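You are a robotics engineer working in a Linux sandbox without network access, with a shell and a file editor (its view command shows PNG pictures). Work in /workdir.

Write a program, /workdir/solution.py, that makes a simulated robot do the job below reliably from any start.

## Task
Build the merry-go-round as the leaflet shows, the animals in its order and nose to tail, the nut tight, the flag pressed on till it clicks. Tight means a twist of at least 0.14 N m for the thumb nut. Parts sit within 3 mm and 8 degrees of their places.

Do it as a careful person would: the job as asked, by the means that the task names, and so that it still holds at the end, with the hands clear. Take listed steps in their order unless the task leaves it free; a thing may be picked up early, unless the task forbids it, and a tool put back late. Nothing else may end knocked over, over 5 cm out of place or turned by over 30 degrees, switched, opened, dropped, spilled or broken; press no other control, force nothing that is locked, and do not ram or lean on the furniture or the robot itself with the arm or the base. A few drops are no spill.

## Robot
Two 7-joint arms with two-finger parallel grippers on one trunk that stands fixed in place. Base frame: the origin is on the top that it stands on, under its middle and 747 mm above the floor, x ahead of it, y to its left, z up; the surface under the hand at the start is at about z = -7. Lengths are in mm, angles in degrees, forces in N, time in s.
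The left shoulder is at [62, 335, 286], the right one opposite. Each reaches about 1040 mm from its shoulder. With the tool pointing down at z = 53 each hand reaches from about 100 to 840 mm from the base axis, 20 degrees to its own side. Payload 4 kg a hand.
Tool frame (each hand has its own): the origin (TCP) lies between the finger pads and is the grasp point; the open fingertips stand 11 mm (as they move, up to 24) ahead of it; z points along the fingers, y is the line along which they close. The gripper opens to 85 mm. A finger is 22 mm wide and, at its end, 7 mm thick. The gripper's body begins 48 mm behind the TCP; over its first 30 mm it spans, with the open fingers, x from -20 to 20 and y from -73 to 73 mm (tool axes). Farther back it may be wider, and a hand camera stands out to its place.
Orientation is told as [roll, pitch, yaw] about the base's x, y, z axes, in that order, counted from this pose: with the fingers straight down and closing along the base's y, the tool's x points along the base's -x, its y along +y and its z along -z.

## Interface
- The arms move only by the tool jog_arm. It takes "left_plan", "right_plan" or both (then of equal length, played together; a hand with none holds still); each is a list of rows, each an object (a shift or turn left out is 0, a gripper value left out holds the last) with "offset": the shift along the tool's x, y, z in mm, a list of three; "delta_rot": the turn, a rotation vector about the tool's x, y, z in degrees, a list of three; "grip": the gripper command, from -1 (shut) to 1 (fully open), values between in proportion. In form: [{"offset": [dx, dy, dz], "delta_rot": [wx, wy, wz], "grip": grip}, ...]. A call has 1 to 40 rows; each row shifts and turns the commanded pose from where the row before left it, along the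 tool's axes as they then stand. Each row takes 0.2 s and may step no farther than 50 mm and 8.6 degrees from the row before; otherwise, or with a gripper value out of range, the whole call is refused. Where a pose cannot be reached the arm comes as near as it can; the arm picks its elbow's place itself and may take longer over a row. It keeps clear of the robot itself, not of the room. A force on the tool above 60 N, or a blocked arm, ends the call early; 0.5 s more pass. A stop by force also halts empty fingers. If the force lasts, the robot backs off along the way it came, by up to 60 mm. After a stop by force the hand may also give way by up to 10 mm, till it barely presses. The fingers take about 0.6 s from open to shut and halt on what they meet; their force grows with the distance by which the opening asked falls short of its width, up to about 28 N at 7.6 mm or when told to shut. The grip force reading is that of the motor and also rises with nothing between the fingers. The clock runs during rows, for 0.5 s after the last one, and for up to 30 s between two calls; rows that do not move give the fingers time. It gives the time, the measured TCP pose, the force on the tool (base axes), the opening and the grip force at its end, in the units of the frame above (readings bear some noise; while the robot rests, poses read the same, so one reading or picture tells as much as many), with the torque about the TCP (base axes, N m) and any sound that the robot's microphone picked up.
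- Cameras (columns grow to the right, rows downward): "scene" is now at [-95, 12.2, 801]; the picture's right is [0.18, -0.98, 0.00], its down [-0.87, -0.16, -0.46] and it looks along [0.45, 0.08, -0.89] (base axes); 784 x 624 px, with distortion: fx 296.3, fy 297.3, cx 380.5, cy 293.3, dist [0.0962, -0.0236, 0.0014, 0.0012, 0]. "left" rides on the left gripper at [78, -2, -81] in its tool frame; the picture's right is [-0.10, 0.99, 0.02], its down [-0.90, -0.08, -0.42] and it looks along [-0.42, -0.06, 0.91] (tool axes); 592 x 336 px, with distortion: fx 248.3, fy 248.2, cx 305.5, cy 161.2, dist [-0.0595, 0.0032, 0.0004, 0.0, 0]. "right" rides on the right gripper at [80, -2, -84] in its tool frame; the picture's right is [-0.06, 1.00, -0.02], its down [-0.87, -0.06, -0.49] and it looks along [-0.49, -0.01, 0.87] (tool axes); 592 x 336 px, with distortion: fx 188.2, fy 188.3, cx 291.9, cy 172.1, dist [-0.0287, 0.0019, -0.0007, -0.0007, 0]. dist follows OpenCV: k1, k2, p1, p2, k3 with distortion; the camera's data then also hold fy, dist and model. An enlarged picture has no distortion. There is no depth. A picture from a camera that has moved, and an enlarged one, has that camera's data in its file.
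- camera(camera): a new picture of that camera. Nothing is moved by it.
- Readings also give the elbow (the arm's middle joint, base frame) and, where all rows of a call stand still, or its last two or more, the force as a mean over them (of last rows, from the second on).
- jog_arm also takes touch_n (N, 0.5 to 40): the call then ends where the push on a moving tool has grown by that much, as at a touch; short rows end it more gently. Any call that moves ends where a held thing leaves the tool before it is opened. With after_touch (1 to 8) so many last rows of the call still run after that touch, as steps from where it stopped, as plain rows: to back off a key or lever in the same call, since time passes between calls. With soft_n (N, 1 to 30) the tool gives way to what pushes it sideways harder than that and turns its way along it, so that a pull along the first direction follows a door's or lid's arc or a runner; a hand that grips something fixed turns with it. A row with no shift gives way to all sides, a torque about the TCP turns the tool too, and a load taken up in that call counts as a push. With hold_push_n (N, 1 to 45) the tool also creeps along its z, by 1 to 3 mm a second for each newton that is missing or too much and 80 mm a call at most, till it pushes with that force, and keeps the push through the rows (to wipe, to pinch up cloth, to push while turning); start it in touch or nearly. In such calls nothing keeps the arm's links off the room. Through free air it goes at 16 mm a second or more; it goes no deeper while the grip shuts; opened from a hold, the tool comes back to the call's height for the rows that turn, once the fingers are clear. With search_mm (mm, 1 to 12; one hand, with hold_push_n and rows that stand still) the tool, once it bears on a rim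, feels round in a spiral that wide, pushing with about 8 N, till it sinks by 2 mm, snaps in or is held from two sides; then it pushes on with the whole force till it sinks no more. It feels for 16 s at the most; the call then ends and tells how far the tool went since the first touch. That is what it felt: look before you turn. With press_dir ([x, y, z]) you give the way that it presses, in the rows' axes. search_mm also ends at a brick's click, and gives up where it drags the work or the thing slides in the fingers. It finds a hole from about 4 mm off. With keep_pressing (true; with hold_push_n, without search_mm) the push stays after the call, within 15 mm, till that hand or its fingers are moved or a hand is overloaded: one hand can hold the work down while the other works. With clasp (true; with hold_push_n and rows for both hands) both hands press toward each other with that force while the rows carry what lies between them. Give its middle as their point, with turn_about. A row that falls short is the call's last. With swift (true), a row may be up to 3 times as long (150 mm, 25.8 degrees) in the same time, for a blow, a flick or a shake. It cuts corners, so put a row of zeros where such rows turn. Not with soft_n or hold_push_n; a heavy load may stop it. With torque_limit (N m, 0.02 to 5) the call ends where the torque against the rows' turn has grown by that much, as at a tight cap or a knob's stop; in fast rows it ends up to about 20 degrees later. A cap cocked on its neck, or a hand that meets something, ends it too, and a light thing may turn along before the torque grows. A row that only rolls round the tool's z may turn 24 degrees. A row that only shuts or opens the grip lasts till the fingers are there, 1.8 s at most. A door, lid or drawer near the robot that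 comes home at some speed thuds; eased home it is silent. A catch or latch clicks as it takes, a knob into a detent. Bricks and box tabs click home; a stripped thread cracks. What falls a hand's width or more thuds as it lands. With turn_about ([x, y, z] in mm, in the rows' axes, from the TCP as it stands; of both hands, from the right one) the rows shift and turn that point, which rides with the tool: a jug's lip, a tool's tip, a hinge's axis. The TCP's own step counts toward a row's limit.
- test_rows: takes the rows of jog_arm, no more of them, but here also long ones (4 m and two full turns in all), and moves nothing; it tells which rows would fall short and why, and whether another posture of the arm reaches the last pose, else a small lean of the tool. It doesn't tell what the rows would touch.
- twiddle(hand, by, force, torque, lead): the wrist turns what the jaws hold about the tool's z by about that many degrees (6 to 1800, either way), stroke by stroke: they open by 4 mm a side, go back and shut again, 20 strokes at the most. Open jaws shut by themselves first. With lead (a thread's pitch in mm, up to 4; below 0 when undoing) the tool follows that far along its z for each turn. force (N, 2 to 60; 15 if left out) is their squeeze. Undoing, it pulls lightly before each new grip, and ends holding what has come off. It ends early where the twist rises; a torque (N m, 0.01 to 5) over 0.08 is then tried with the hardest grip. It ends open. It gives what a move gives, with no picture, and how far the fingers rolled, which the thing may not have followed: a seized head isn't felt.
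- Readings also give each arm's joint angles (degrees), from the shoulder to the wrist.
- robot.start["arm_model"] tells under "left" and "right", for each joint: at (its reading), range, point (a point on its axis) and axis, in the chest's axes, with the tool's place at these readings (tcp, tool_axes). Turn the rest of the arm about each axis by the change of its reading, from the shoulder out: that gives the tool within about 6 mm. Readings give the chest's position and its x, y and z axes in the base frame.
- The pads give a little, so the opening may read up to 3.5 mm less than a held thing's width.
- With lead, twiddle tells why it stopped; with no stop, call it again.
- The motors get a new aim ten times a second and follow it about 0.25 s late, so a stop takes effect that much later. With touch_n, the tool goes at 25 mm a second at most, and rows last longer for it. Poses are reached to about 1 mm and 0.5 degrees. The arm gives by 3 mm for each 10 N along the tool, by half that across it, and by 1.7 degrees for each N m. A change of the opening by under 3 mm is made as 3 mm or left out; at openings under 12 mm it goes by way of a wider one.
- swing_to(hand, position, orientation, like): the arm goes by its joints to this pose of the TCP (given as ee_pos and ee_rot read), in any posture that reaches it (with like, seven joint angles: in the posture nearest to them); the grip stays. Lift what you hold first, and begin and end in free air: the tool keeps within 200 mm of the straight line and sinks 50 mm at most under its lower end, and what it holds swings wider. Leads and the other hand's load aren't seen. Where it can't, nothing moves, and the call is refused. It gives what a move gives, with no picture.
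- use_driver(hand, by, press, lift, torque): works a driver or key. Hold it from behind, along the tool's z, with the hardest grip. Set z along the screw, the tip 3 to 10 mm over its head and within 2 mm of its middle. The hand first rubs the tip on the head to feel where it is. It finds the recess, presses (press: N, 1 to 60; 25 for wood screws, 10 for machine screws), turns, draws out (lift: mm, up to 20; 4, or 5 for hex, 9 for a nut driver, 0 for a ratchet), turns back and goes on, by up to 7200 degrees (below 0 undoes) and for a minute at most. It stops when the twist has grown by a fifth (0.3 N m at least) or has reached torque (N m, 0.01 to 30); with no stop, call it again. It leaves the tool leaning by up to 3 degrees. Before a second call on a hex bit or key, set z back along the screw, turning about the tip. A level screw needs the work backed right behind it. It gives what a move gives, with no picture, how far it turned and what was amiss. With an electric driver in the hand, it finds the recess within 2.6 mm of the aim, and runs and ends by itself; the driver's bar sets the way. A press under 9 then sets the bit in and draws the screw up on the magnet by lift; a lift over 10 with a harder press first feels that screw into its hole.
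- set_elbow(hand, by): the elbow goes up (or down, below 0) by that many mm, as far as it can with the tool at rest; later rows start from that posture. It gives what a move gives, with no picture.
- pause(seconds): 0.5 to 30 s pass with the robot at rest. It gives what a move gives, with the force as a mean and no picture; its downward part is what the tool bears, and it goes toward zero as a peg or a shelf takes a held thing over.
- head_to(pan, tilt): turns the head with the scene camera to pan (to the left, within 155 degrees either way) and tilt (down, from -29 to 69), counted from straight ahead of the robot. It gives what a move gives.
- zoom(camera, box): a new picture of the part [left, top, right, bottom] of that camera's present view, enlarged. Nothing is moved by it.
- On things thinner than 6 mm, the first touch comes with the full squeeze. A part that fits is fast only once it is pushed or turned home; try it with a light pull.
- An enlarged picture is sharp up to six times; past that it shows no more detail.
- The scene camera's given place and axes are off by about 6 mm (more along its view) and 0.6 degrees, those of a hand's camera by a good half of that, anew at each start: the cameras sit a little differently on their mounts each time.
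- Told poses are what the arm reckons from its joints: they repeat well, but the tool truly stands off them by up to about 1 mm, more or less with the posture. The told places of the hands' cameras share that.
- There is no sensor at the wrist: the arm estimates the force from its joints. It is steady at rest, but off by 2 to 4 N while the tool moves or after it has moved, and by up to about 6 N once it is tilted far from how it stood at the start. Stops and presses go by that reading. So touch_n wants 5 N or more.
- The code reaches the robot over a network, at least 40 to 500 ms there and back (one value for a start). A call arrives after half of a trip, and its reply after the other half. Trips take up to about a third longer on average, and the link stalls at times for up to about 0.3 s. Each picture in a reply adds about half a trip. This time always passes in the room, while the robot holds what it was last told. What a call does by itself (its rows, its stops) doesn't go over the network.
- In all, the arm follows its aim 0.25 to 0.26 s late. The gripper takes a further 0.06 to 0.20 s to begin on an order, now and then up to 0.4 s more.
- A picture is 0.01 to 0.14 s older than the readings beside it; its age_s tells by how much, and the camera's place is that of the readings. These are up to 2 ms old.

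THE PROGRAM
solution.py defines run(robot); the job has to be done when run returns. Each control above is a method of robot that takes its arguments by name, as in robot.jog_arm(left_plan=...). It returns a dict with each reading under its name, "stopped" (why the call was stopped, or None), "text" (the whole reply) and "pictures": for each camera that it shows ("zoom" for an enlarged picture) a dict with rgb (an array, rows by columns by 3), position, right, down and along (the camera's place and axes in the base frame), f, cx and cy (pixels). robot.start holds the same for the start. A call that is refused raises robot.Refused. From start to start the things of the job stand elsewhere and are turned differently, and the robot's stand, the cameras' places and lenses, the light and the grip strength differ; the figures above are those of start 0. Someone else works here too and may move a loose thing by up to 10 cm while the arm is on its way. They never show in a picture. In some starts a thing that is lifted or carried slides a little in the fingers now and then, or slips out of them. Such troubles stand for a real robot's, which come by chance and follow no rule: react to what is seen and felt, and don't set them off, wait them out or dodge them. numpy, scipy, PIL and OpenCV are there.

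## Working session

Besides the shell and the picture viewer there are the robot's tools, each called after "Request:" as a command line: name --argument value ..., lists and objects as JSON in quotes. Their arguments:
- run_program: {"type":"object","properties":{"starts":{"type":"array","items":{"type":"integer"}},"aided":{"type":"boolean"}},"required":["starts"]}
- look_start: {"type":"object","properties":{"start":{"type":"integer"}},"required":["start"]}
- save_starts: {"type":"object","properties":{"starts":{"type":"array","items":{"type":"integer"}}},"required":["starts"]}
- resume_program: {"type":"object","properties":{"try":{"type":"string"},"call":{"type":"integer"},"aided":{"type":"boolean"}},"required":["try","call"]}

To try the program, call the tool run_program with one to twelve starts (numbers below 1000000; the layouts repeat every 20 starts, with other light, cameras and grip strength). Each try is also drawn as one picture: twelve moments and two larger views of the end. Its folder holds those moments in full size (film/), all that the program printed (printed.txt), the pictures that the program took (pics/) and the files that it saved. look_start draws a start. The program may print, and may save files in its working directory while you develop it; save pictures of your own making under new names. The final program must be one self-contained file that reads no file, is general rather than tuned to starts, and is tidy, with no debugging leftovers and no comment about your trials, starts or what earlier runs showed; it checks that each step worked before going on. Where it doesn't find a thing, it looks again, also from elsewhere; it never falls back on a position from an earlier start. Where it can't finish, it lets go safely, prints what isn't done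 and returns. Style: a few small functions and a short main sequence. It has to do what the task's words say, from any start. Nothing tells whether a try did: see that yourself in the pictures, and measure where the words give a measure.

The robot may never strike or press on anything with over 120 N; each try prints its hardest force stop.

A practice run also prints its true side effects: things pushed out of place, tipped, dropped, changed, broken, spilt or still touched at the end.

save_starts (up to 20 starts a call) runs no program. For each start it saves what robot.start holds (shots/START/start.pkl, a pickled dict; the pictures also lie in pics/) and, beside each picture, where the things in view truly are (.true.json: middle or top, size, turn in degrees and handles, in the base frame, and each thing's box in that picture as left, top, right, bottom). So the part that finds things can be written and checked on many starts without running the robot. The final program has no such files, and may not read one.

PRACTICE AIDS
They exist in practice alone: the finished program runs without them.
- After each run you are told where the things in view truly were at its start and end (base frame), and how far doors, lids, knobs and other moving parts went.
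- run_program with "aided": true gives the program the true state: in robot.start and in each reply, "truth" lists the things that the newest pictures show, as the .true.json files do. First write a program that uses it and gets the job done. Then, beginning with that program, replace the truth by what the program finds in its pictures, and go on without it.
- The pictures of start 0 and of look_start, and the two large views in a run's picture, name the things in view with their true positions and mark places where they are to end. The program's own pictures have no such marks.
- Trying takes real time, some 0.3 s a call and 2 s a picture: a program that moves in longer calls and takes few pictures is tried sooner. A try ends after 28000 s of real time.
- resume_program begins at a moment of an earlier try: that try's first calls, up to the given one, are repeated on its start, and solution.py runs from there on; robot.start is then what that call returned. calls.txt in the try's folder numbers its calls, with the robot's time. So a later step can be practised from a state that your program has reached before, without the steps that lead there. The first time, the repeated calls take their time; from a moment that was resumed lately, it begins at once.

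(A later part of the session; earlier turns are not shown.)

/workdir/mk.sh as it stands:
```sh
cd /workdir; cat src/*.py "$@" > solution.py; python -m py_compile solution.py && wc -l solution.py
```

```bash
cd /workdir && bash mk.sh ex/log.py && cat ex/log.py | head -80
```

```text
1543 solution.py

# ======== development logging
import pickle,builtins,sys,time,traceback
np.set_printoptions(precision=1,suppress=True,linewidth=200)
_f=open('log.txt','w',buffering=1); _S={'t':0,'depth':0,'T':{},'n':0}; _P=[]; _J=open('joints.txt','w',buffering=1)
def _log(*a): builtins.print(f"{_S['t']:.0f}"+' '*_S['depth'],*a,file=_f)
def print(*a): _log('PRINT',*a); builtins.print(*a)
def _yl(P): return int((bearing(P[:,1])+90)%360-180),int(round(np.degrees(np.arctan2(-P[2,0],-P[2,2]))))
def _err(t):
    T=_S['T'].get(t.name); s=f"{t.middle} y{bearing(t.pose[:,0]):.0f} t{tilt(t.pose):.1f}"
    return s+(f" err{t.middle-T['centre']} y{T['yaw']:.0f} t{T['tilt']}" if T else '')
class _Rob:
    def __init__(s,r): s.r=r; s.start=r.start; s.Refused=r.Refused
    def __getattr__(s,n):
        def f(**k):
            _S['n']+=1
            try: r=getattr(s.r,n)(**k)
            except s.Refused as e: _log('REFUSED',n,e); raise
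            _S['t']=r.get('time_s',_S['t'])
            if n in('zoom','camera'): _S['T']={**_S['T'],**{t['name'].split()[-1]:t for t in r.get('truth',[])}}; return r
            _S['T']={}
            h=k.get('hand') or ('left' if 'left_plan' in k else 'right')
            builtins.print(_S['n'],int(_S['t']),h[0],n[:3],len(k.get(h+'_plan',[])),np.int32(r[h+'_ee_pos']),np.int32(r[h+'_joint angles']),np.int32(r[h+'_elbow']),file=_J)
            x=[l for l in r['text'].split('\n') if not l.startswith(('left','right','chest','head','time_s','truth'))]
            x=' '.join(x).replace('the force on the tool changed by as much as was asked','TOUCH').replace("; the commanded pose now lies on the row's line, as far along as the tool got",'')
            if r['stopped'] or n!='jog_arm' or len(k)>1 or 'heard' in x or 'reach' in x: _log(f"#{_S['n']}",n,[a for a in k if a not in('hand','left_plan','right_plan')],np.array(r[h+'_ee_pos']),'F',np.array(r[h+'_contact_force']),'w',r[h+'_gripper_width'],x[:260])
            return r
        return f
def _wrap(name,after=None,owner=None):
    f=getattr(owner,name) if owner else globals()[name]
    def g(*a,**k):
        _S['depth']+=1
        try: r=f(*a,**k)
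        except Trouble as e: _S['depth']-=1; _log(name,'TROUBLE',e); raise
        _S['depth']-=1
        if after: _log(name,after(r,*a,**k))
        return r
    g.__name__=name
    setattr(owner,name,g) if owner else globals().__setitem__(name,g)
_pic=Hand.picture
def _picture(h,*a,**k):
    p=_pic(h,*a,**k); p.k=len(_P); st=[f.name for f in traceback.extract_stack() if f.name not in('g','_picture','portrait','<genexpr>')]
    if len(_P)%20==19: pickle.dump(_P,open('log.pkl','wb'))
    if len(_P)>340: raise SystemError('too many pictures')
    _P.append(dict(k=p.k,n=_S['n'],t=_S['t'],hand=h.name,tool=h.pose,mount=h.mount,grey=h.grey,opening=h.opening,f=p.focal,c=p.centre,stack=st[-3:],fits=[],table=h.room.table,built=list(h.room.built),
        held=h.held and (h.held.name,h.held.scale,h.held.pose),known=set(h.room.known),things={n:(t.scale,t.pose) for n,t in h.room.things.items()},truth=_S['T'])); return p
Hand.picture=_picture
_fit=fit
def fit(thing,pictures,*a,**k):
    r=_fit(thing,pictures,*a,**k)
    for p in pictures: _P[p.k]['fits'].append((r[0],r[1].name,r[1].scale,r[1].pose,len(pictures)))
    return r
_best=lambda n=1:f"p{len(_P)-1} {max([f[0] for f in _P[-1]['fits'] if f[4]>=n],default=0):.2f}"
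_wrap('spot',lambda r,h,o,n:f"{h.name[0]} {n} {_best()} "+(_err(h.room[n]) if n in h.room.known else 'NO'))
_wrap('look',lambda r,h,n,*e:f"{n} {_yl(h.pose)} {_best()} {_err(h.room[n])}")
_wrap('locate',lambda r,h,n:f"{n} {_best(2)} {_err(h.room[n])}")
_wrap('glance',lambda r,h,t,*s:f"{t.name} {r} {_best()} d{h.room[t.name].middle-t.middle} y{bearing(h.room[t.name].pose[:,0]):.1f}")
_wrap('calibrate',lambda r,h,s:f"{h.name} s={h.room['base'].scale:.3f} table {h.room.table:.1f} {_err(h.room['base'])}")
_wrap('read_leaflet',lambda r,h:r)
_wrap('pick',lambda r,h,n,*a:f"{n} {_yl(h.pose)} w{h.opening} {h.held.middle}")
_wrap('check_hold',lambda r,h:f"p{len(_P)-3} own{_P[-3]['fits'][-1][0]:.2f} both{_P[-3]['fits'][0][0]:.2f}>{max(f[0] for f in _P[-3]['fits'][:9]):.2f}/{_P[-3]['fits'][0][4]}/{len(_P[-3]['fits'])} fix{_P[-2]['fits'][0][0]:.2f}{(h.room.anchor.pose-_P[-2]['fits'][0][3])[:3,3]} d{to_vector(inv(_P[-3]['held'][2])@h.held.pose)} {_err(h.held.at(h.pose@h.held.pose))}")
_low=lower
def lower(h,z,*a):
    z0=h.pose[2,3]; r=_low(h,z,*a); _log(' lower',h.held.name,r,_yl(h.pose),f'short {h.pose[2,3]-z0+z:.1f}'); return r
_wrap('place',lambda r,h,holder,*a:holder)
_wrap('is_seated',lambda r,h,n,*a:f"{n} {r} {min((to_vector(inv(h.room.seat(n))@p) for p in h.room[n].alike()),key=norm)}")
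_wrap('travel',None,Hand)
_wrap('stroke',lambda r,h,P,n:f'{n} {h.name} {_yl(P[0])} {_yl(P[-1])} {len(P)}')
_wrap('note_tub',lambda r,room,p:[f.box[:,:2].ravel() for f in room.fixtures[3:]]+[_S['T'].get('tub',{}).get(k) for k in('centre','size')],Room)
_wrap('drag',lambda r,h,n:f'{n} {r} {_yl(h.pose)}')
_run=run
def run(robot):
    t0=time.process_time()
    try: _run(_Rob(robot))
    except Exception: _log(traceback.format_exc()); builtins.print('CRASH',traceback.format_exc()[-300:])
    finally: _log('END cpu',int(time.process_time()-t0),'pics',len(_P),'calls',_S['n']); pickle.dump(_P,open('log.pkl','wb'))
```

Request:
run_program --starts '[6,29,30,31,32,33,34,35,36,37,38,39]' --aided true

```text
start 6: the program ran to its end; ended at 1788 s after 851 calls; force stops 0; side effects: none; picture: runs/041_start6/film.png
truly, at the start (base frame, mm): merry-go-round base middle [195.0, 124.0, 68.0], turned -95.0 degrees; round deck middle [195.0, 480.0, 12.0], turned 85.0 degrees; cone roof middle [219.0, 315.0, 14.0], turned 155.0 degrees; wooden horse middle [323.0, -145.0, 25.0], turned -176.0 degrees; wooden elephant middle [330.0, -212.0, 23.0], turned 4.0 degrees; wooden parrot middle [314.0, -12.0, 24.0], turned 4.0 degrees; wooden fish middle [319.0, -78.0, 24.0], turned 7.0 degrees; brass collar middle [169.0, -299.0, -4.0], turned -74.0 degrees; wooden column middle [243.0, -102.0, 25.0], turned 91.0 degrees; thumb nut middle [312.0, 59.0, -3.0], turned 11.0 degrees; wooden flag middle [152.0, -192.0, 3.0], turned 104.0 degrees; leaflet middle [492.0, 124.0, 124.0], turned -81.0 degrees; printed napkin middle [529.0, -267.0, 24.0], its own corners [[565.0, -242.0, -1.0], [549.0, -340.0, 5.0], [447.0, -223.0, 35.0], [519.0, -184.0, -9.0]],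 18% lying open; plywood rack middle [283.0, -114.0, -2.0], turned -86.0 degrees; plywood board middle [242.0, 411.0, -5.0], turned -83.0 degrees
truly, at the end (base frame, mm): merry-go-round base middle [195.0, 124.0, 68.0], turned -95.0 degrees; round deck middle [195.0, 124.0, 33.0], turned 89.0 degrees; cone roof middle [195.0, 123.0, 104.0], turned 166.0 degrees; wooden horse middle [243.0, 123.0, 50.0], turned 89.0 degrees; wooden elephant middle [193.0, 172.0, 47.0], turned 179.0 degrees; wooden parrot middle [147.0, 126.0, 49.0], turned -91.0 degrees; wooden fish middle [193.0, 76.0, 49.0], turned -1.0 degrees; thumb nut middle [195.0, 124.0, 126.0], turned -71.0 degrees; wooden flag middle [199.0, 119.0, 157.0], turned -51.0 degrees; plywood rack middle [283.0, -114.0, -2.0], turned -87.0 degrees; plywood board middle [242.0, 411.0, -5.0], turned -83.0 degrees; yellow t-shirt middle [473.0, 539.0, 27.0], its own corners (two of the hem, then the upper outer ends) [[552.0, 548.0, -3.0], [481.0, 535.0, -3.0], [419.0, 634.0, -4.0], [532.0, 465.0, -4.0]], the middle of its top edge [388.0, 557.0, 0.0], 20% lying open; plastic tub middle [476.0, 548.0, 38.0], turned -87.0 degrees; printed napkin middle [529.0, -267.0, 24.0], its own corners [[565.0, -242.0, -1.0], [549.0, -340.0, 5.0], [447.0, -223.0, 35.0], [519.0, -184.0, -9.0]], 18% lying open; leaflet middle [492.0, 124.0, 124.0], turned -81.0 degrees
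All done.

start 29: the program ran to its end; ended at 1833 s after 833 calls; force stops 0; side effects: none; picture: runs/041_start29/film.png
truly, at the start (base frame, mm): merry-go-round base middle [258.0, 95.0, 75.0], turned -97.0 degrees; round deck middle [227.0, 518.0, 15.0], turned 47.0 degrees; cone roof middle [317.0, 321.0, 17.0], turned -144.0 degrees; wooden horse middle [375.0, -137.0, 29.0], turned 171.0 degrees; wooden elephant middle [385.0, -66.0, 26.0], turned 171.0 degrees; wooden parrot middle [363.0, -208.0, 28.0], turned -9.0 degrees; wooden fish middle [354.0, -280.0, 28.0], turned 171.0 degrees; brass collar middle [341.0, -42.0, 12.0], turned 57.0 degrees; wooden column middle [289.0, -102.0, 29.0], turned -59.0 degrees; thumb nut middle [224.0, -317.0, -1.0], turned -175.0 degrees; wooden flag middle [203.0, -238.0, -1.0], turned 103.0 degrees; leaflet middle [539.0, 74.0, 125.0], turned -89.0 degrees; plywood rack middle [329.0, -166.0, 0.0], turned -99.0 degrees; printed napkin middle [578.0, -311.0, 25.0], its own corners [[614.0, -287.0, 0.0], [597.0, -384.0, 6.0], [496.0, -265.0, 37.0], [569.0, -227.0, -7.0]], 18% lying open; plywood board middle [295.0, 375.0, -4.0], turned -87.0 degrees; yellow t-shirt middle [534.0, 496.0, 28.0], its own corners (two of the hem, then the upper outer ends) [[613.0, 503.0, -2.0], [541.0, 492.0, -2.0], [480.0, 592.0, -3.0], [592.0, 421.0, -3.0]], the middle of its top edge [449.0, 515.0, 1.0], 20% lying open
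truly, at the end (base frame, mm): merry-go-round base middle [258.0, 95.0, 75.0], turned -97.0 degrees; round deck middle [258.0, 95.0, 38.0], turned 148.0 degrees; cone roof middle [259.0, 95.0, 114.0], turned -144.0 degrees; wooden horse middle [215.0, 122.0, 56.0], turned -122.0 degrees; wooden elephant middle [233.0, 50.0, 53.0], turned -32.0 degrees; wooden parrot middle [302.0, 67.0, 55.0], turned 58.0 degrees; wooden fish middle [286.0, 138.0, 55.0], turned 148.0 degrees; brass collar middle [259.0, 96.0, 18.0], turned 130.0 degrees; wooden column middle [259.0, 95.0, 75.0], turned -57.0 degrees; thumb nut middle [258.0, 95.0, 138.0], turned 135.0 degrees; wooden flag middle [254.0, 91.0, 171.0], turned -139.0 degrees; plywood rack middle [329.0, -166.0, 0.0], turned -99.0 degrees; plywood board middle [295.0, 375.0, -4.0], turned -87.0 degrees; yellow t-shirt middle [534.0, 496.0, 28.0], its own corners (two of the hem, then the upper outer ends) [[613.0, 503.0, -2.0], [541.0, 492.0, -2.0], [480.0, 592.0, -3.0], [592.0, 421.0, -3.0]], the middle of its top edge [449.0, 515.0, 1.0], 20% lying open; plastic tub middle [536.0, 505.0, 35.0], turned -88.0 degrees; printed napkin middle [578.0, -311.0, 25.0], its own corners [[614.0, -287.0, 0.0], [597.0, -384.0, 6.0], [496.0, -265.0, 37.0], [569.0, -227.0, -7.0]], 18% lying open
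All done.

start 30: the program ran to its end; ended at 1682 s after 834 calls; force stops 0; side effects: none; picture: runs/041_start30/film.png
truly, at the start (base frame, mm): merry-go-round base middle [266.0, -11.0, 77.0], turned -76.0 degrees; round deck middle [261.0, 181.0, 18.0], turned -75.0 degrees; cone roof middle [233.0, 393.0, 20.0], turned 57.0 degrees; wooden horse middle [375.0, -233.0, 32.0], turned 8.0 degrees; wooden elephant middle [363.0, -163.0, 29.0], turned -170.0 degrees; wooden parrot middle [395.0, -372.0, 31.0], turned -175.0 degrees; wooden fish middle [385.0, -302.0, 31.0], turned 8.0 degrees; brass collar middle [243.0, -333.0, 1.0], turned 113.0 degrees; wooden column middle [286.0, -251.0, 32.0], turned 99.0 degrees; thumb nut middle [283.0, -382.0, 17.0], turned -27.0 degrees; wooden flag middle [188.0, -222.0, 8.0], turned 29.0 degrees; leaflet middle [554.0, -13.0, 129.0], turned -87.0 degrees; plywood rack middle [340.0, -273.0, 3.0], turned -82.0 degrees; printed napkin middle [589.0, -418.0, 29.0], its own corners [[625.0, -393.0, 4.0], [608.0, -490.0, 10.0], [508.0, -371.0, 41.0], [581.0, -334.0, -4.0]], 18% lying open; yellow t-shirt middle [547.0, 389.0, 32.0], its own corners (two of the hem, then the upper outer ends) [[626.0, 397.0, 2.0], [554.0, 386.0, 1.0], [494.0, 486.0, 1.0], [604.0, 315.0, 1.0]], the middle of its top edge [462.0, 409.0, 5.0], 20% lying open; plywood board middle [304.0, 272.0, 0.0], turned -89.0 degrees
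truly, at the end (base frame, mm): merry-go-round base middle [266.0, -11.0, 77.0], turned -76.0 degrees; round deck middle [266.0, -11.0, 40.0], turned -13.0 degrees; cone roof middle [267.0, -11.0, 115.0], turned 79.0 degrees; wooden horse middle [315.0, -21.0, 58.0], turned 77.0 degrees; wooden parrot middle [217.0, 2.0, 57.0], turned -103.0 degrees; wooden fish middle [254.0, -59.0, 57.0], turned -12.0 degrees; thumb nut middle [266.0, -11.0, 138.0], turned 0.0 degrees; wooden flag middle [261.0, -12.0, 170.0], turned -165.0 degrees; plywood rack middle [340.0, -273.0, 3.0], turned -82.0 degrees; plywood board middle [304.0, 273.0, 0.0], turned -89.0 degrees; yellow t-shirt middle [547.0, 389.0, 32.0], its own corners (two of the hem, then the upper outer ends) [[626.0, 397.0, 2.0], [554.0, 386.0, 1.0], [494.0, 486.0, 1.0], [604.0, 315.0, 1.0]], the middle of its top edge [462.0, 409.0, 5.0], 20% lying open; plastic tub middle [549.0, 399.0, 40.0], turned -88.0 degrees; printed napkin middle [589.0, -418.0, 29.0], its own corners [[625.0, -393.0, 4.0], [608.0, -490.0, 10.0], [508.0, -371.0, 41.0], [581.0, -334.0, -4.0]], 18% lying open; leaflet middle [554.0, -13.0, 129.0], turned -87.0 degrees
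Trying again: the collar slipped out of the fingers.
Trying again: the deck slipped out of the fingers.
All done.

start 31: the program ran to its end; ended at 1655 s after 819 calls; force stops 0; side effects: none; picture: runs/041_start31/film.png
truly, at the start (base frame, mm): merry-go-round base middle [257.0, -89.0, 66.0], turned -99.0 degrees; round deck middle [335.0, 155.0, 11.0], turned 132.0 degrees; cone roof middle [245.0, 347.0, 13.0], turned 57.0 degrees; wooden horse middle [372.0, -300.0, 24.0], turned -2.0 degrees; wooden elephant middle [369.0, -234.0, 22.0], turned -180.0 degrees; wooden parrot middle [371.0, -366.0, 23.0], turned 0.0 degrees; wooden fish middle [373.0, -432.0, 23.0], turned 177.0 degrees; brass collar middle [427.0, -131.0, -5.0], turned -15.0 degrees; wooden column middle [290.0, -324.0, 24.0], turned 177.0 degrees; thumb nut middle [205.0, -424.0, -3.0], turned 99.0 degrees; wooden flag middle [212.0, -235.0, 0.0], turned 138.0 degrees; leaflet middle [565.0, -53.0, 123.0], turned -88.0 degrees; printed napkin middle [592.0, -475.0, 23.0], its own corners [[629.0, -451.0, -2.0], [609.0, -548.0, 4.0], [512.0, -426.0, 35.0], [586.0, -391.0, -9.0]], 18% lying open; plywood rack middle [334.0, -333.0, -3.0], turned -90.0 degrees
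truly, at the end (base frame, mm): merry-go-round base middle [257.0, -89.0, 66.0], turned -99.0 degrees; round deck middle [257.0, -89.0, 32.0], turned -23.0 degrees; cone roof middle [257.0, -89.0, 102.0], turned 94.0 degrees; wooden horse middle [214.0, -71.0, 49.0], turned -114.0 degrees; wooden elephant middle [240.0, -133.0, 46.0], turned -23.0 degrees; wooden parrot middle [300.0, -109.0, 48.0], turned 66.0 degrees; wooden fish middle [276.0, -46.0, 48.0], turned 157.0 degrees; brass collar middle [257.0, -89.0, 14.0], turned -99.0 degrees; thumb nut middle [257.0, -89.0, 124.0], turned -116.0 degrees; wooden flag middle [252.0, -93.0, 154.0], turned -140.0 degrees; plywood board middle [333.0, 226.0, -6.0], turned -89.0 degrees; plywood rack middle [334.0, -333.0, -3.0], turned -90.0 degrees; yellow t-shirt middle [571.0, 333.0, 26.0], its own corners (two of the hem, then the upper outer ends) [[650.0, 339.0, -4.0], [578.0, 330.0, -4.0], [521.0, 431.0, -5.0], [627.0, 257.0, -5.0]], the middle of its top edge [487.0, 355.0, -1.0], 20% lying open; printed napkin middle [592.0, -475.0, 23.0], its own corners [[629.0, -451.0, -2.0], [609.0, -548.0, 4.0], [512.0, -426.0, 35.0], [586.0, -391.0, -9.0]], 18% lying open; plastic tub middle [574.0, 343.0, 34.0], turned -89.0 degrees; leaflet middle [565.0, -53.0, 123.0], turned -88.0 degrees
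All done.

start 32: the program ran to its end; ended at 2331 s after 1123 calls; force stops 2, the hardest at 65 N; side effects: none; picture: runs/041_start32/film.png
truly, at the start (base frame, mm): merry-go-round base middle [280.0, 71.0, 81.0], turned -86.0 degrees; round deck middle [349.0, 458.0, 17.0], turned 91.0 degrees; cone roof middle [341.0, 264.0, 20.0], turned 111.0 degrees; wooden horse middle [392.0, -224.0, 33.0], turned -175.0 degrees; wooden elephant middle [387.0, -74.0, 30.0], turned -179.0 degrees; wooden parrot middle [396.0, -299.0, 32.0], turned 175.0 degrees; wooden fish middle [392.0, -149.0, 32.0], turned -179.0 degrees; brass collar middle [419.0, -119.0, 15.0], turned 6.0 degrees; wooden column middle [304.0, -134.0, 33.0], turned -131.0 degrees; thumb nut middle [366.0, -358.0, 2.0], turned -174.0 degrees; wooden flag middle [431.0, -67.0, 9.0], turned -99.0 degrees; leaflet middle [574.0, 78.0, 127.0], turned -89.0 degrees; printed napkin middle [606.0, -329.0, 27.0], its own corners [[643.0, -305.0, 2.0], [623.0, -402.0, 8.0], [525.0, -281.0, 39.0], [599.0, -245.0, -5.0]], 18% lying open; plywood rack middle [350.0, -187.0, 2.0], turned -89.0 degrees; plywood board middle [361.0, 357.0, -1.0], turned -86.0 degrees; yellow t-shirt middle [578.0, 478.0, 31.0], its own corners (two of the hem, then the upper outer ends) [[657.0, 485.0, 0.0], [585.0, 475.0, 0.0], [527.0, 576.0, 0.0], [634.0, 403.0, 0.0]], the middle of its top edge [494.0, 500.0, 4.0], 20% lying open
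truly, at the end (base frame, mm): merry-go-round base middle [280.0, 71.0, 81.0], turned -87.0 degrees; round deck middle [280.0, 71.0, 42.0], turned -30.0 degrees; cone roof middle [280.0, 71.0, 121.0], turned 111.0 degrees; wooden horse middle [254.0, 24.0, 61.0], turned -29.0 degrees; wooden elephant middle [328.0, 46.0, 58.0], turned 60.0 degrees; wooden parrot middle [308.0, 116.0, 60.0], turned 150.0 degrees; wooden fish middle [234.0, 98.0, 60.0], turned -120.0 degrees; brass collar middle [281.0, 71.0, 22.0], turned -18.0 degrees; wooden column middle [281.0, 71.0, 80.0], turned -134.0 degrees; thumb nut middle [280.0, 71.0, 146.0], turned 20.0 degrees; wooden flag middle [275.0, 67.0, 181.0], turned -142.0 degrees; plywood board middle [361.0, 357.0, -1.0], turned -86.0 degrees; plywood rack middle [350.0, -189.0, 2.0], turned -89.0 degrees; yellow t-shirt middle [578.0, 478.0, 31.0], its own corners (two of the hem, then the upper outer ends) [[657.0, 485.0, 0.0], [585.0, 475.0, 0.0], [527.0, 576.0, 0.0], [634.0, 403.0, 0.0]], the middle of its top edge [494.0, 500.0, 4.0], 20% lying open; plastic tub middle [581.0, 488.0, 41.0], turned -89.0 degrees; printed napkin middle [606.0, -329.0, 27.0], its own corners [[643.0, -305.0, 2.0], [623.0, -402.0, 8.0], [525.0, -281.0, 39.0], [599.0, -245.0, -5.0]], 18% lying open
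Trying again: the right hand was stopped on its way.
Trying again: the right hand was stopped on its way.
Trying again: the right hand has no clear way.
All done.

start 33: the program ran to its end; ended at 2024 s after 955 calls; force stops 0; side effects: none; picture: runs/041_start33/film.png
truly, at the start (base frame, mm): merry-go-round base middle [286.0, 43.0, 75.0], turned -83.0 degrees; round deck middle [324.0, 430.0, 22.0], turned 152.0 degrees; cone roof middle [299.0, 223.0, 23.0], turned -130.0 degrees; wooden horse middle [406.0, -189.0, 34.0], turned -172.0 degrees; wooden elephant middle [426.0, -318.0, 31.0], turned 8.0 degrees; wooden parrot middle [397.0, -124.0, 32.0], turned 9.0 degrees; wooden fish middle [416.0, -253.0, 32.0], turned -172.0 degrees; brass collar middle [443.0, -30.0, 5.0], turned -101.0 degrees; wooden column middle [350.0, -193.0, 34.0], turned -179.0 degrees; thumb nut middle [500.0, -315.0, 6.0], turned 0.0 degrees; wooden flag middle [298.0, -74.0, 6.0], turned -155.0 degrees; leaflet middle [569.0, 60.0, 133.0], turned -85.0 degrees; plywood rack middle [374.0, -226.0, 6.0], turned -82.0 degrees; printed napkin middle [628.0, -344.0, 33.0], its own corners [[663.0, -317.0, 7.0], [650.0, -415.0, 14.0], [545.0, -302.0, 44.0], [616.0, -260.0, 0.0]], 18% lying open
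truly, at the end (base frame, mm): merry-go-round base middle [286.0, 43.0, 75.0], turned -83.0 degrees; round deck middle [286.0, 43.0, 41.0], turned -23.0 degrees; cone roof middle [287.0, 43.0, 110.0], turned -127.0 degrees; wooden horse middle [243.0, 60.0, 58.0], turned -113.0 degrees; wooden elephant middle [270.0, -1.0, 55.0], turned -23.0 degrees; wooden parrot middle [329.0, 24.0, 57.0], turned 68.0 degrees; wooden fish middle [304.0, 86.0, 56.0], turned 158.0 degrees; brass collar middle [286.0, 43.0, 23.0], turned 121.0 degrees; wooden column middle [286.0, 43.0, 75.0], turned -162.0 degrees; thumb nut middle [286.0, 43.0, 132.0], turned -29.0 degrees; wooden flag middle [281.0, 41.0, 162.0], turned -161.0 degrees; plywood rack middle [373.0, -226.0, 6.0], turned -82.0 degrees; plywood board middle [333.0, 327.0, 4.0], turned -82.0 degrees; yellow t-shirt middle [546.0, 460.0, 36.0], its own corners (two of the hem, then the upper outer ends) [[625.0, 472.0, 5.0], [553.0, 457.0, 5.0], [489.0, 554.0, 5.0], [608.0, 389.0, 5.0]], the middle of its top edge [461.0, 476.0, 9.0], 20% lying open; plastic tub middle [548.0, 470.0, 44.0], turned -85.0 degrees; printed napkin middle [628.0, -344.0, 33.0], its own corners [[663.0, -317.0, 7.0], [650.0, -415.0, 14.0], [545.0, -302.0, 44.0], [616.0, -260.0, 0.0]], 18% lying open
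All done.

start 34: the program ran to its end; ended at 890 s after 467 calls; force stops 0; side effects: none; picture: runs/041_start34/film.png
truly, at the start (base frame, mm): merry-go-round base middle [244.0, 65.0, 67.0], turned -58.0 degrees; round deck middle [225.0, 473.0, 12.0], turned -134.0 degrees; cone roof middle [256.0, 244.0, 14.0], turned -146.0 degrees; wooden horse middle [323.0, -223.0, 24.0], turned -178.0 degrees; wooden elephant middle [327.0, -289.0, 22.0], turned 2.0 degrees; wooden parrot middle [318.0, -90.0, 23.0], turned 2.0 degrees; wooden fish middle [321.0, -157.0, 23.0], turned 4.0 degrees; brass collar middle [142.0, -197.0, -5.0], turned -30.0 degrees; wooden column middle [232.0, -136.0, 24.0], turned -117.0 degrees; thumb nut middle [145.0, -114.0, -3.0], turned -134.0 degrees; wooden flag middle [416.0, -222.0, 1.0], turned -163.0 degrees; printed napkin middle [552.0, -340.0, 23.0], its own corners [[588.0, -315.0, -2.0], [572.0, -412.0, 4.0], [470.0, -295.0, 35.0], [543.0, -256.0, -9.0]], 18% lying open; leaflet middle [506.0, 65.0, 123.0], turned -78.0 degrees; plywood rack middle [284.0, -191.0, -3.0], turned -88.0 degrees; plywood board middle [253.0, 335.0, -6.0], turned -85.0 degrees
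truly, at the end (base frame, mm): merry-go-round base middle [244.0, 65.0, 67.0], turned -58.0 degrees; round deck middle [244.0, 64.0, 32.0], turned -15.0 degrees; cone roof middle [256.0, 244.0, 14.0], turned -146.0 degrees; wooden horse middle [198.0, 76.0, 49.0], turned -106.0 degrees; wooden elephant middle [120.0, -298.0, 15.0], turned -179.0 degrees; wooden parrot middle [318.0, -90.0, 23.0], turned 2.0 degrees; wooden fish middle [321.0, -157.0, 23.0], turned 4.0 degrees; wooden column middle [232.0, -136.0, 24.0], turned -117.0 degrees; thumb nut middle [145.0, -114.0, -3.0], turned -134.0 degrees; wooden flag middle [416.0, -222.0, 1.0], turned -163.0 degrees; plywood rack middle [284.0, -191.0, -3.0], turned -88.0 degrees; plywood board middle [253.0, 335.0, -6.0], turned -85.0 degrees; yellow t-shirt middle [498.0, 466.0, 26.0], its own corners (two of the hem, then the upper outer ends) [[577.0, 475.0, -4.0], [505.0, 463.0, -5.0], [444.0, 562.0, -5.0], [557.0, 393.0, -5.0]], the middle of its top edge [413.0, 485.0, -1.0], 20% lying open; plastic tub middle [501.0, 476.0, 33.0], turned -87.0 degrees; printed napkin middle [552.0, -340.0, 23.0], its own corners [[588.0, -315.0, -2.0], [572.0, -412.0, 4.0], [470.0, -295.0, 35.0], [543.0, -256.0, -9.0]], 18% lying open; leaflet middle [506.0, 65.0, 123.0], turned -78.0 degrees
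Trying again: the elephant slipped out of the fingers.
Trying again: the elephant cannot be taken as it lies.
Trying again: the elephant cannot be taken as it lies.
Trying again: the elephant cannot be taken as it lies.
Trying again: the elephant cannot be taken as it lies.
Trying again: the elephant cannot be taken as it lies.
Trying again: the elephant cannot be taken as it lies.
Trying again: the elephant cannot be taken as it lies.
Trying again: the elephant cannot be taken as it lies.
Trying again: the elephant cannot be taken as it lies.
Not done: mount elephant, mount parrot, mount fish, mount column, mount horse, mount elephant, mount parrot, mount fish, mount roof, mount nut, tighten nut, mount flag, press flag

start 35: the program ran to its end; ended at 1719 s after 834 calls; force stops 0; side effects: none; picture: runs/041_start35/film.png
truly, at the start (base frame, mm): merry-go-round base middle [263.0, -51.0, 73.0], turned -99.0 degrees; round deck middle [365.0, 308.0, 17.0], turned -62.0 degrees; cone roof middle [325.0, 138.0, 19.0], turned 141.0 degrees; wooden horse middle [353.0, -324.0, 30.0], turned -175.0 degrees; wooden elephant middle [361.0, -391.0, 27.0], turned 5.0 degrees; wooden parrot middle [341.0, -189.0, 29.0], turned 5.0 degrees; wooden fish middle [347.0, -256.0, 28.0], turned -175.0 degrees; brass collar middle [225.0, -507.0, 0.0], turned 1.0 degrees; wooden column middle [276.0, -266.0, 30.0], turned -162.0 degrees; thumb nut middle [252.0, -318.0, 15.0], turned -76.0 degrees; wooden flag middle [381.0, -365.0, 15.0], turned -69.0 degrees; leaflet middle [552.0, -58.0, 128.0], turned -105.0 degrees; printed napkin middle [530.0, -474.0, 28.0], its own corners [[569.0, -455.0, 3.0], [537.0, -549.0, 9.0], [456.0, -416.0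, 40.0], [534.0, -390.0, -5.0]], 18% lying open; plywood rack middle [312.0, -293.0, 2.0], turned -85.0 degrees
truly, at the end (base frame, mm): merry-go-round base middle [262.0, -51.0, 73.0], turned -99.0 degrees; round deck middle [263.0, -52.0, 38.0], turned -9.0 degrees; cone roof middle [263.0, -51.0, 109.0], turned 140.0 degrees; wooden horse middle [215.0, -45.0, 55.0], turned -99.0 degrees; wooden elephant middle [257.0, -100.0, 52.0], turned -9.0 degrees; wooden parrot middle [310.0, -61.0, 54.0], turned 81.0 degrees; wooden fish middle [271.0, -4.0, 53.0], turned 171.0 degrees; brass collar middle [263.0, -51.0, 19.0], turned -17.0 degrees; wooden column middle [262.0, -51.0, 72.0], turned 177.0 degrees; thumb nut middle [262.0, -51.0, 131.0], turned -153.0 degrees; wooden flag middle [257.0, -51.0, 162.0], turned -179.0 degrees; plywood board middle [360.0, 244.0, -1.0], turned -87.0 degrees; plywood rack middle [311.0, -293.0, 2.0], turned -85.0 degrees; printed napkin middle [530.0, -474.0, 28.0], its own corners [[569.0, -455.0, 3.0], [537.0, -549.0, 9.0], [456.0, -416.0, 40.0], [534.0, -390.0, -5.0]], 18% lying open; yellow t-shirt middle [607.0, 331.0, 31.0], its own corners (two of the hem, then the upper outer ends) [[687.0, 326.0, 1.0], [614.0, 326.0, 1.0], [569.0, 434.0, 1.0], [654.0, 248.0, 1.0]], the middle of its top edge [526.0, 363.0, 4.0], 20% lying open; plastic tub middle [612.0, 339.0, 44.0], turned -96.0 degrees
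All done.

start 36: the program ran to its end; ended at 2049 s after 851 calls; force stops 0; side effects: none; picture: runs/041_start36/film.png
truly, at the start (base frame, mm): merry-go-round base middle [311.0, 65.0, 69.0], turned -103.0 degrees; round deck middle [344.0, 232.0, 12.0], turned 96.0 degrees; cone roof middle [362.0, 424.0, 14.0], turned -126.0 degrees; wooden horse middle [387.0, -178.0, 25.0], turned 4.0 degrees; wooden elephant middle [380.0, -110.0, 22.0], turned -176.0 degrees; wooden parrot middle [391.0, -245.0, 24.0], turned -176.0 degrees; wooden fish middle [396.0, -313.0, 24.0], turned -176.0 degrees; brass collar middle [228.0, -170.0, -5.0], turned -101.0 degrees; wooden column middle [312.0, -159.0, 25.0], turned -40.0 degrees; thumb nut middle [319.0, -409.0, -3.0], turned -15.0 degrees; wooden flag middle [279.0, -367.0, -3.0], turned 58.0 degrees; leaflet middle [565.0, 70.0, 123.0], turned -96.0 degrees; printed napkin middle [588.0, -359.0, 23.0], its own corners [[626.0, -336.0, -2.0], [602.0, -432.0, 4.0], [510.0, -307.0, 35.0], [585.0, -274.0, -9.0]], 18% lying open; plywood rack middle [350.0, -214.0, -3.0], turned -86.0 degrees; plywood board middle [353.0, 327.0, -6.0], turned -96.0 degrees; yellow t-shirt middle [597.0, 449.0, 26.0], its own corners (two of the hem, then the upper outer ends) [[676.0, 452.0, -4.0], [604.0, 446.0, -4.0], [550.0, 549.0, -5.0], [650.0, 371.0, -5.0]], the middle of its top edge [514.0, 474.0, -1.0], 20% lying open
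truly, at the end (base frame, mm): merry-go-round base middle [311.0, 65.0, 69.0], turned -103.0 degrees; round deck middle [311.0, 64.0, 33.0], turned 47.0 degrees; cone roof middle [355.0, 455.0, 14.0], turned -127.0 degrees; wooden horse middle [279.0, 28.0, 51.0], turned -43.0 degrees; wooden elephant middle [348.0, 33.0, 48.0], turned 47.0 degrees; wooden parrot middle [368.0, 163.0, -5.0], turned 78.0 degrees; wooden fish middle [395.0, -316.0, 24.0], turned -177.0 degrees; brass collar middle [311.0, 64.0, 15.0], turned 118.0 degrees; wooden column middle [311.0, -161.0, 25.0], turned -40.0 degrees; thumb nut middle [319.0, -409.0, -3.0], turned -15.0 degrees; wooden flag middle [279.0, -367.0, -3.0], turned 58.0 degrees; plywood rack middle [349.0, -217.0, -3.0], turned -87.0 degrees; plywood board middle [345.0, 359.0, -6.0], turned -96.0 degrees; yellow t-shirt middle [597.0, 449.0, 26.0], its own corners (two of the hem, then the upper outer ends) [[676.0, 452.0, -4.0], [604.0, 446.0, -4.0], [550.0, 549.0, -5.0], [650.0, 371.0, -5.0]], the middle of its top edge [514.0, 474.0, -1.0], 20% lying open; printed napkin middle [588.0, -359.0, 23.0], its own corners [[626.0, -336.0, -2.0], [602.0, -432.0, 4.0], [510.0, -307.0, 35.0], [585.0, -274.0, -9.0]], 18% lying open; plastic tub middle [601.0, 459.0, 33.0], turned -91.0 degrees
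Trying again: the views of the horse do not agree.
Trying again: the right hand has no clear way.
Trying again: the parrot cannot be taken as it lies.
Trying again: the parrot cannot be taken as it lies.
Trying again: the parrot cannot be taken as it lies.
Trying again: the parrot cannot be taken as it lies.
Trying again: the parrot cannot be taken as it lies.
Not done: mount parrot, mount fish, mount column, mount horse, mount elephant, mount parrot, mount fish, mount roof, mount nut, tighten nut, mount flag, press flag

start 37: the program ran to its end; ended at 2215 s after 1035 calls; force stops 0; side effects: none; picture: runs/041_start37/film.png
truly, at the start (base frame, mm): merry-go-round base middle [259.0, 101.0, 86.0], turned -84.0 degrees; round deck middle [274.0, 265.0, 22.0], turned 180.0 degrees; cone roof middle [252.0, 580.0, 22.0], turned -180.0 degrees; wooden horse middle [377.0, -119.0, 38.0], turned -175.0 degrees; wooden elephant middle [368.0, -43.0, 35.0], turned -173.0 degrees; wooden parrot middle [384.0, -194.0, 37.0], turned 5.0 degrees; wooden fish middle [393.0, -270.0, 36.0], turned -175.0 degrees; brass collar middle [191.0, -349.0, 4.0], turned 81.0 degrees; wooden column middle [310.0, -115.0, 38.0], turned 125.0 degrees; thumb nut middle [191.0, -69.0, 6.0], turned 163.0 degrees; wooden flag middle [325.0, -5.0, 14.0], turned 34.0 degrees; leaflet middle [552.0, 102.0, 132.0], turned -88.0 degrees; plywood rack middle [338.0, -160.0, 7.0], turned -85.0 degrees; yellow t-shirt middle [520.0, 527.0, 35.0], its own corners (two of the hem, then the upper outer ends) [[599.0, 538.0, 4.0], [528.0, 524.0, 4.0], [463.0, 620.0, 4.0], [582.0, 455.0, 4.0]], the middle of its top edge [435.0, 542.0, 8.0], 20% lying open; plastic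 tub middle [523.0, 536.0, 42.0], turned -85.0 degrees; plywood board middle [302.0, 395.0, 3.0], turned -85.0 degrees
truly, at the end (base frame, mm): merry-go-round base middle [259.0, 101.0, 86.0], turned -84.0 degrees; round deck middle [259.0, 100.0, 47.0], turned -119.0 degrees; cone roof middle [259.0, 101.0, 127.0], turned 125.0 degrees; wooden horse middle [211.0, 126.0, 66.0], turned -119.0 degrees; wooden elephant middle [235.0, 51.0, 63.0], turned -29.0 degrees; wooden parrot middle [306.0, 73.0, 65.0], turned 62.0 degrees; wooden fish middle [286.0, 147.0, 64.0], turned 151.0 degrees; wooden column middle [259.0, 100.0, 86.0], turned 126.0 degrees; thumb nut middle [259.0, 101.0, 152.0], turned 105.0 degrees; wooden flag middle [254.0, 105.0, 187.0], turned 143.0 degrees; plywood rack middle [363.0, -132.0, 7.0], turned -90.0 degrees; plywood board middle [302.0, 394.0, 3.0], turned -85.0 degrees; yellow t-shirt middle [520.0, 527.0, 35.0], its own corners (two of the hem, then the upper outer ends) [[599.0, 538.0, 4.0], [528.0, 524.0, 4.0], [463.0, 620.0, 4.0], [582.0, 455.0, 4.0]], the middle of its top edge [435.0, 542.0, 8.0], 20% lying open; plastic tub middle [523.0, 536.0, 42.0], turned -85.0 degrees; printed napkin middle [602.0, -277.0, 32.0], its own corners [[637.0, -251.0, 6.0], [624.0, -349.0, 13.0], [518.0, -235.0, 43.0], [590.0, -194.0, -1.0]], 18% lying open; leaflet middle [552.0, 102.0, 132.0], turned -88.0 degrees
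Trying again: the fingers met something on their way to the flag.
Trying again: the fingers met something on their way to the flag.
Trying again: the fingers met something on their way to the flag.
Trying again: the fingers met something on their way to the flag.
Trying again: the fingers met something on their way to the flag.
All done.

start 38: the program ran to its end; ended at 83 s after 53 calls; force stops 0; side effects: none; picture: runs/041_start38/film.png
truly, at the start (base frame, mm): merry-go-round base middle [270.0, 47.0, 69.0], turned -91.0 degrees; round deck middle [382.0, 241.0, 13.0], turned -92.0 degrees; cone roof middle [350.0, 405.0, 15.0], turned -13.0 degrees; wooden horse middle [338.0, -231.0, 26.0], turned 3.0 degrees; wooden elephant middle [323.0, -96.0, 23.0], turned -175.0 degrees; wooden parrot middle [344.0, -299.0, 25.0], turned -175.0 degrees; wooden fish middle [331.0, -164.0, 25.0], turned -175.0 degrees; brass collar middle [232.0, -176.0, 10.0], turned -71.0 degrees; wooden column middle [264.0, -165.0, 26.0], turned -76.0 degrees; thumb nut middle [121.0, -139.0, -3.0], turned 12.0 degrees; wooden flag middle [396.0, -391.0, -2.0], turned 44.0 degrees; leaflet middle [572.0, 10.0, 124.0], turned -98.0 degrees; printed napkin middle [540.0, -394.0, 24.0], its own corners [[579.0, -375.0, -1.0], [546.0, -468.0, 5.0], [466.0, -335.0, 36.0], [545.0, -309.0, -9.0]], 18% lying open; plywood board middle [374.0, 324.0, -5.0], turned -88.0 degrees; plywood rack middle [296.0, -201.0, -2.0], turned -85.0 degrees; yellow t-shirt middle [625.0, 410.0, 27.0], its own corners (two of the hem, then the upper outer ends) [[704.0, 405.0, -3.0], [632.0, 405.0, -3.0], [588.0, 513.0, -3.0], [670.0, 327.0, -3.0]], the middle of its top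 edge [544.0, 443.0, 0.0], 20% lying open
truly, at the end (base frame, mm): merry-go-round base middle [270.0, 47.0, 69.0], turned -91.0 degrees; round deck middle [382.0, 241.0, 13.0], turned -92.0 degrees; cone roof middle [350.0, 405.0, 15.0], turned -13.0 degrees; wooden horse middle [338.0, -231.0, 26.0], turned 3.0 degrees; wooden elephant middle [323.0, -96.0, 23.0], turned -175.0 degrees; wooden parrot middle [344.0, -299.0, 25.0], turned -175.0 degrees; wooden fish middle [331.0, -164.0, 25.0], turned -175.0 degrees; brass collar middle [232.0, -176.0, 10.0], turned -71.0 degrees; wooden column middle [264.0, -165.0, 26.0], turned -76.0 degrees; thumb nut middle [121.0, -139.0, -3.0], turned 12.0 degrees; wooden flag middle [396.0, -391.0, -2.0], turned 44.0 degrees; plywood board middle [374.0, 324.0, -5.0], turned -88.0 degrees; plywood rack middle [296.0, -201.0, -2.0], turned -85.0 degrees; yellow t-shirt middle [625.0, 410.0, 27.0], its own corners (two of the hem, then the upper outer ends) [[704.0, 405.0, -3.0], [632.0, 405.0, -3.0], [588.0, 513.0, -3.0], [670.0, 327.0, -3.0]], the middle of its top edge [544.0, 443.0, 0.0], 20% lying open; plastic tub middle [629.0, 419.0, 40.0], turned -97.0 degrees
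Stopped: the right hand was stopped on its way.

start 39: the program ran to its end; ended at 983 s after 391 calls; force stops 0; side effects: none; picture: runs/041_start39/film.png
truly, at the start (base frame, mm): merry-go-round base middle [258.0, -72.0, 72.0], turned -89.0 degrees; round deck middle [325.0, 136.0, 18.0], turned 116.0 degrees; cone roof middle [342.0, 349.0, 20.0], turned 179.0 degrees; wooden horse middle [320.0, -473.0, 30.0], turned -5.0 degrees; wooden elephant middle [344.0, -279.0, 28.0], turned 172.0 degrees; wooden parrot middle [338.0, -344.0, 29.0], turned 172.0 degrees; wooden fish middle [329.0, -409.0, 29.0], turned 172.0 degrees; brass collar middle [267.0, -200.0, 2.0], turned 5.0 degrees; wooden column middle [276.0, -319.0, 30.0], turned -8.0 degrees; thumb nut middle [334.0, -231.0, 3.0], turned -23.0 degrees; wooden flag middle [177.0, -212.0, 3.0], turned -151.0 degrees; leaflet middle [536.0, -113.0, 129.0], turned -95.0 degrees; printed napkin middle [524.0, -524.0, 30.0], its own corners [[563.0, -505.0, 4.0], [531.0, -599.0, 10.0], [450.0, -467.0, 41.0], [528.0, -440.0, -3.0]], 18% lying open; plywood rack middle [296.0, -371.0, 3.0], turned -98.0 degrees; plywood board middle [367.0, 195.0, 1.0], turned -97.0 degrees; yellow t-shirt middle [600.0, 280.0, 33.0], its own corners (two of the hem, then the upper outer ends) [[680.0, 276.0, 2.0], [607.0, 276.0, 2.0], [562.0, 383.0, 2.0], [647.0, 198.0, 2.0]], the middle of its top edge [519.0, 312.0, 6.0], 20% lying open
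truly, at the end (base frame, mm): merry-go-round base middle [258.0, -72.0, 72.0], turned -89.0 degrees; round deck middle [258.0, -72.0, 38.0], turned 90.0 degrees; cone roof middle [342.0, 349.0, 20.0], turned 179.0 degrees; wooden horse middle [259.0, -119.0, 55.0], turned 0.0 degrees; wooden elephant middle [344.0, -279.0, 28.0], turned 172.0 degrees; wooden parrot middle [338.0, -345.0, 29.0], turned 172.0 degrees; wooden fish middle [329.0, -409.0, 29.0], turned 172.0 degrees; wooden column middle [276.0, -319.0, 30.0], turned -8.0 degrees; thumb nut middle [334.0, -231.0, 3.0], turned -23.0 degrees; wooden flag middle [177.0, -212.0, 3.0], turned -151.0 degrees; plywood board middle [367.0, 195.0, 1.0], turned -97.0 degrees; plywood rack middle [296.0, -372.0, 3.0], turned -98.0 degrees; printed napkin middle [524.0, -524.0, 30.0], its own corners [[563.0, -505.0, 4.0], [531.0, -599.0, 10.0], [450.0, -467.0, 41.0], [528.0, -440.0, -3.0]], 18% lying open; yellow t-shirt middle [600.0, 280.0, 33.0], its own corners (two of the hem, then the upper outer ends) [[680.0, 276.0, 2.0], [607.0, 276.0, 2.0], [562.0, 383.0, 2.0], [647.0, 198.0, 2.0]], the middle of its top edge [519.0, 312.0, 6.0], 20% lying open; plastic tub middle [604.0, 289.0, 44.0], turned -96.0 degrees; leaflet middle [536.0, -113.0, 129.0], turned -95.0 degrees
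Trying again: the elephant cannot be taken as it lies.
Trying again: the elephant cannot be taken as it lies.
Trying again: the elephant cannot be taken as it lies.
Trying again: the elephant cannot be taken as it lies.
Trying again: the elephant cannot be taken as it lies.
Trying again: the elephant cannot be taken as it lies.
Trying again: the elephant cannot be taken as it lies.
Trying again: the elephant cannot be taken as it lies.
Trying again: the elephant cannot be taken as it lies.
Trying again: the elephant cannot be taken as it lies.
Not done: mount elephant, mount parrot, mount fish, mount column, mount horse, mount elephant, mount parrot, mount fish, mount roof, mount nut, tighten nut, mount flag, press flag
```

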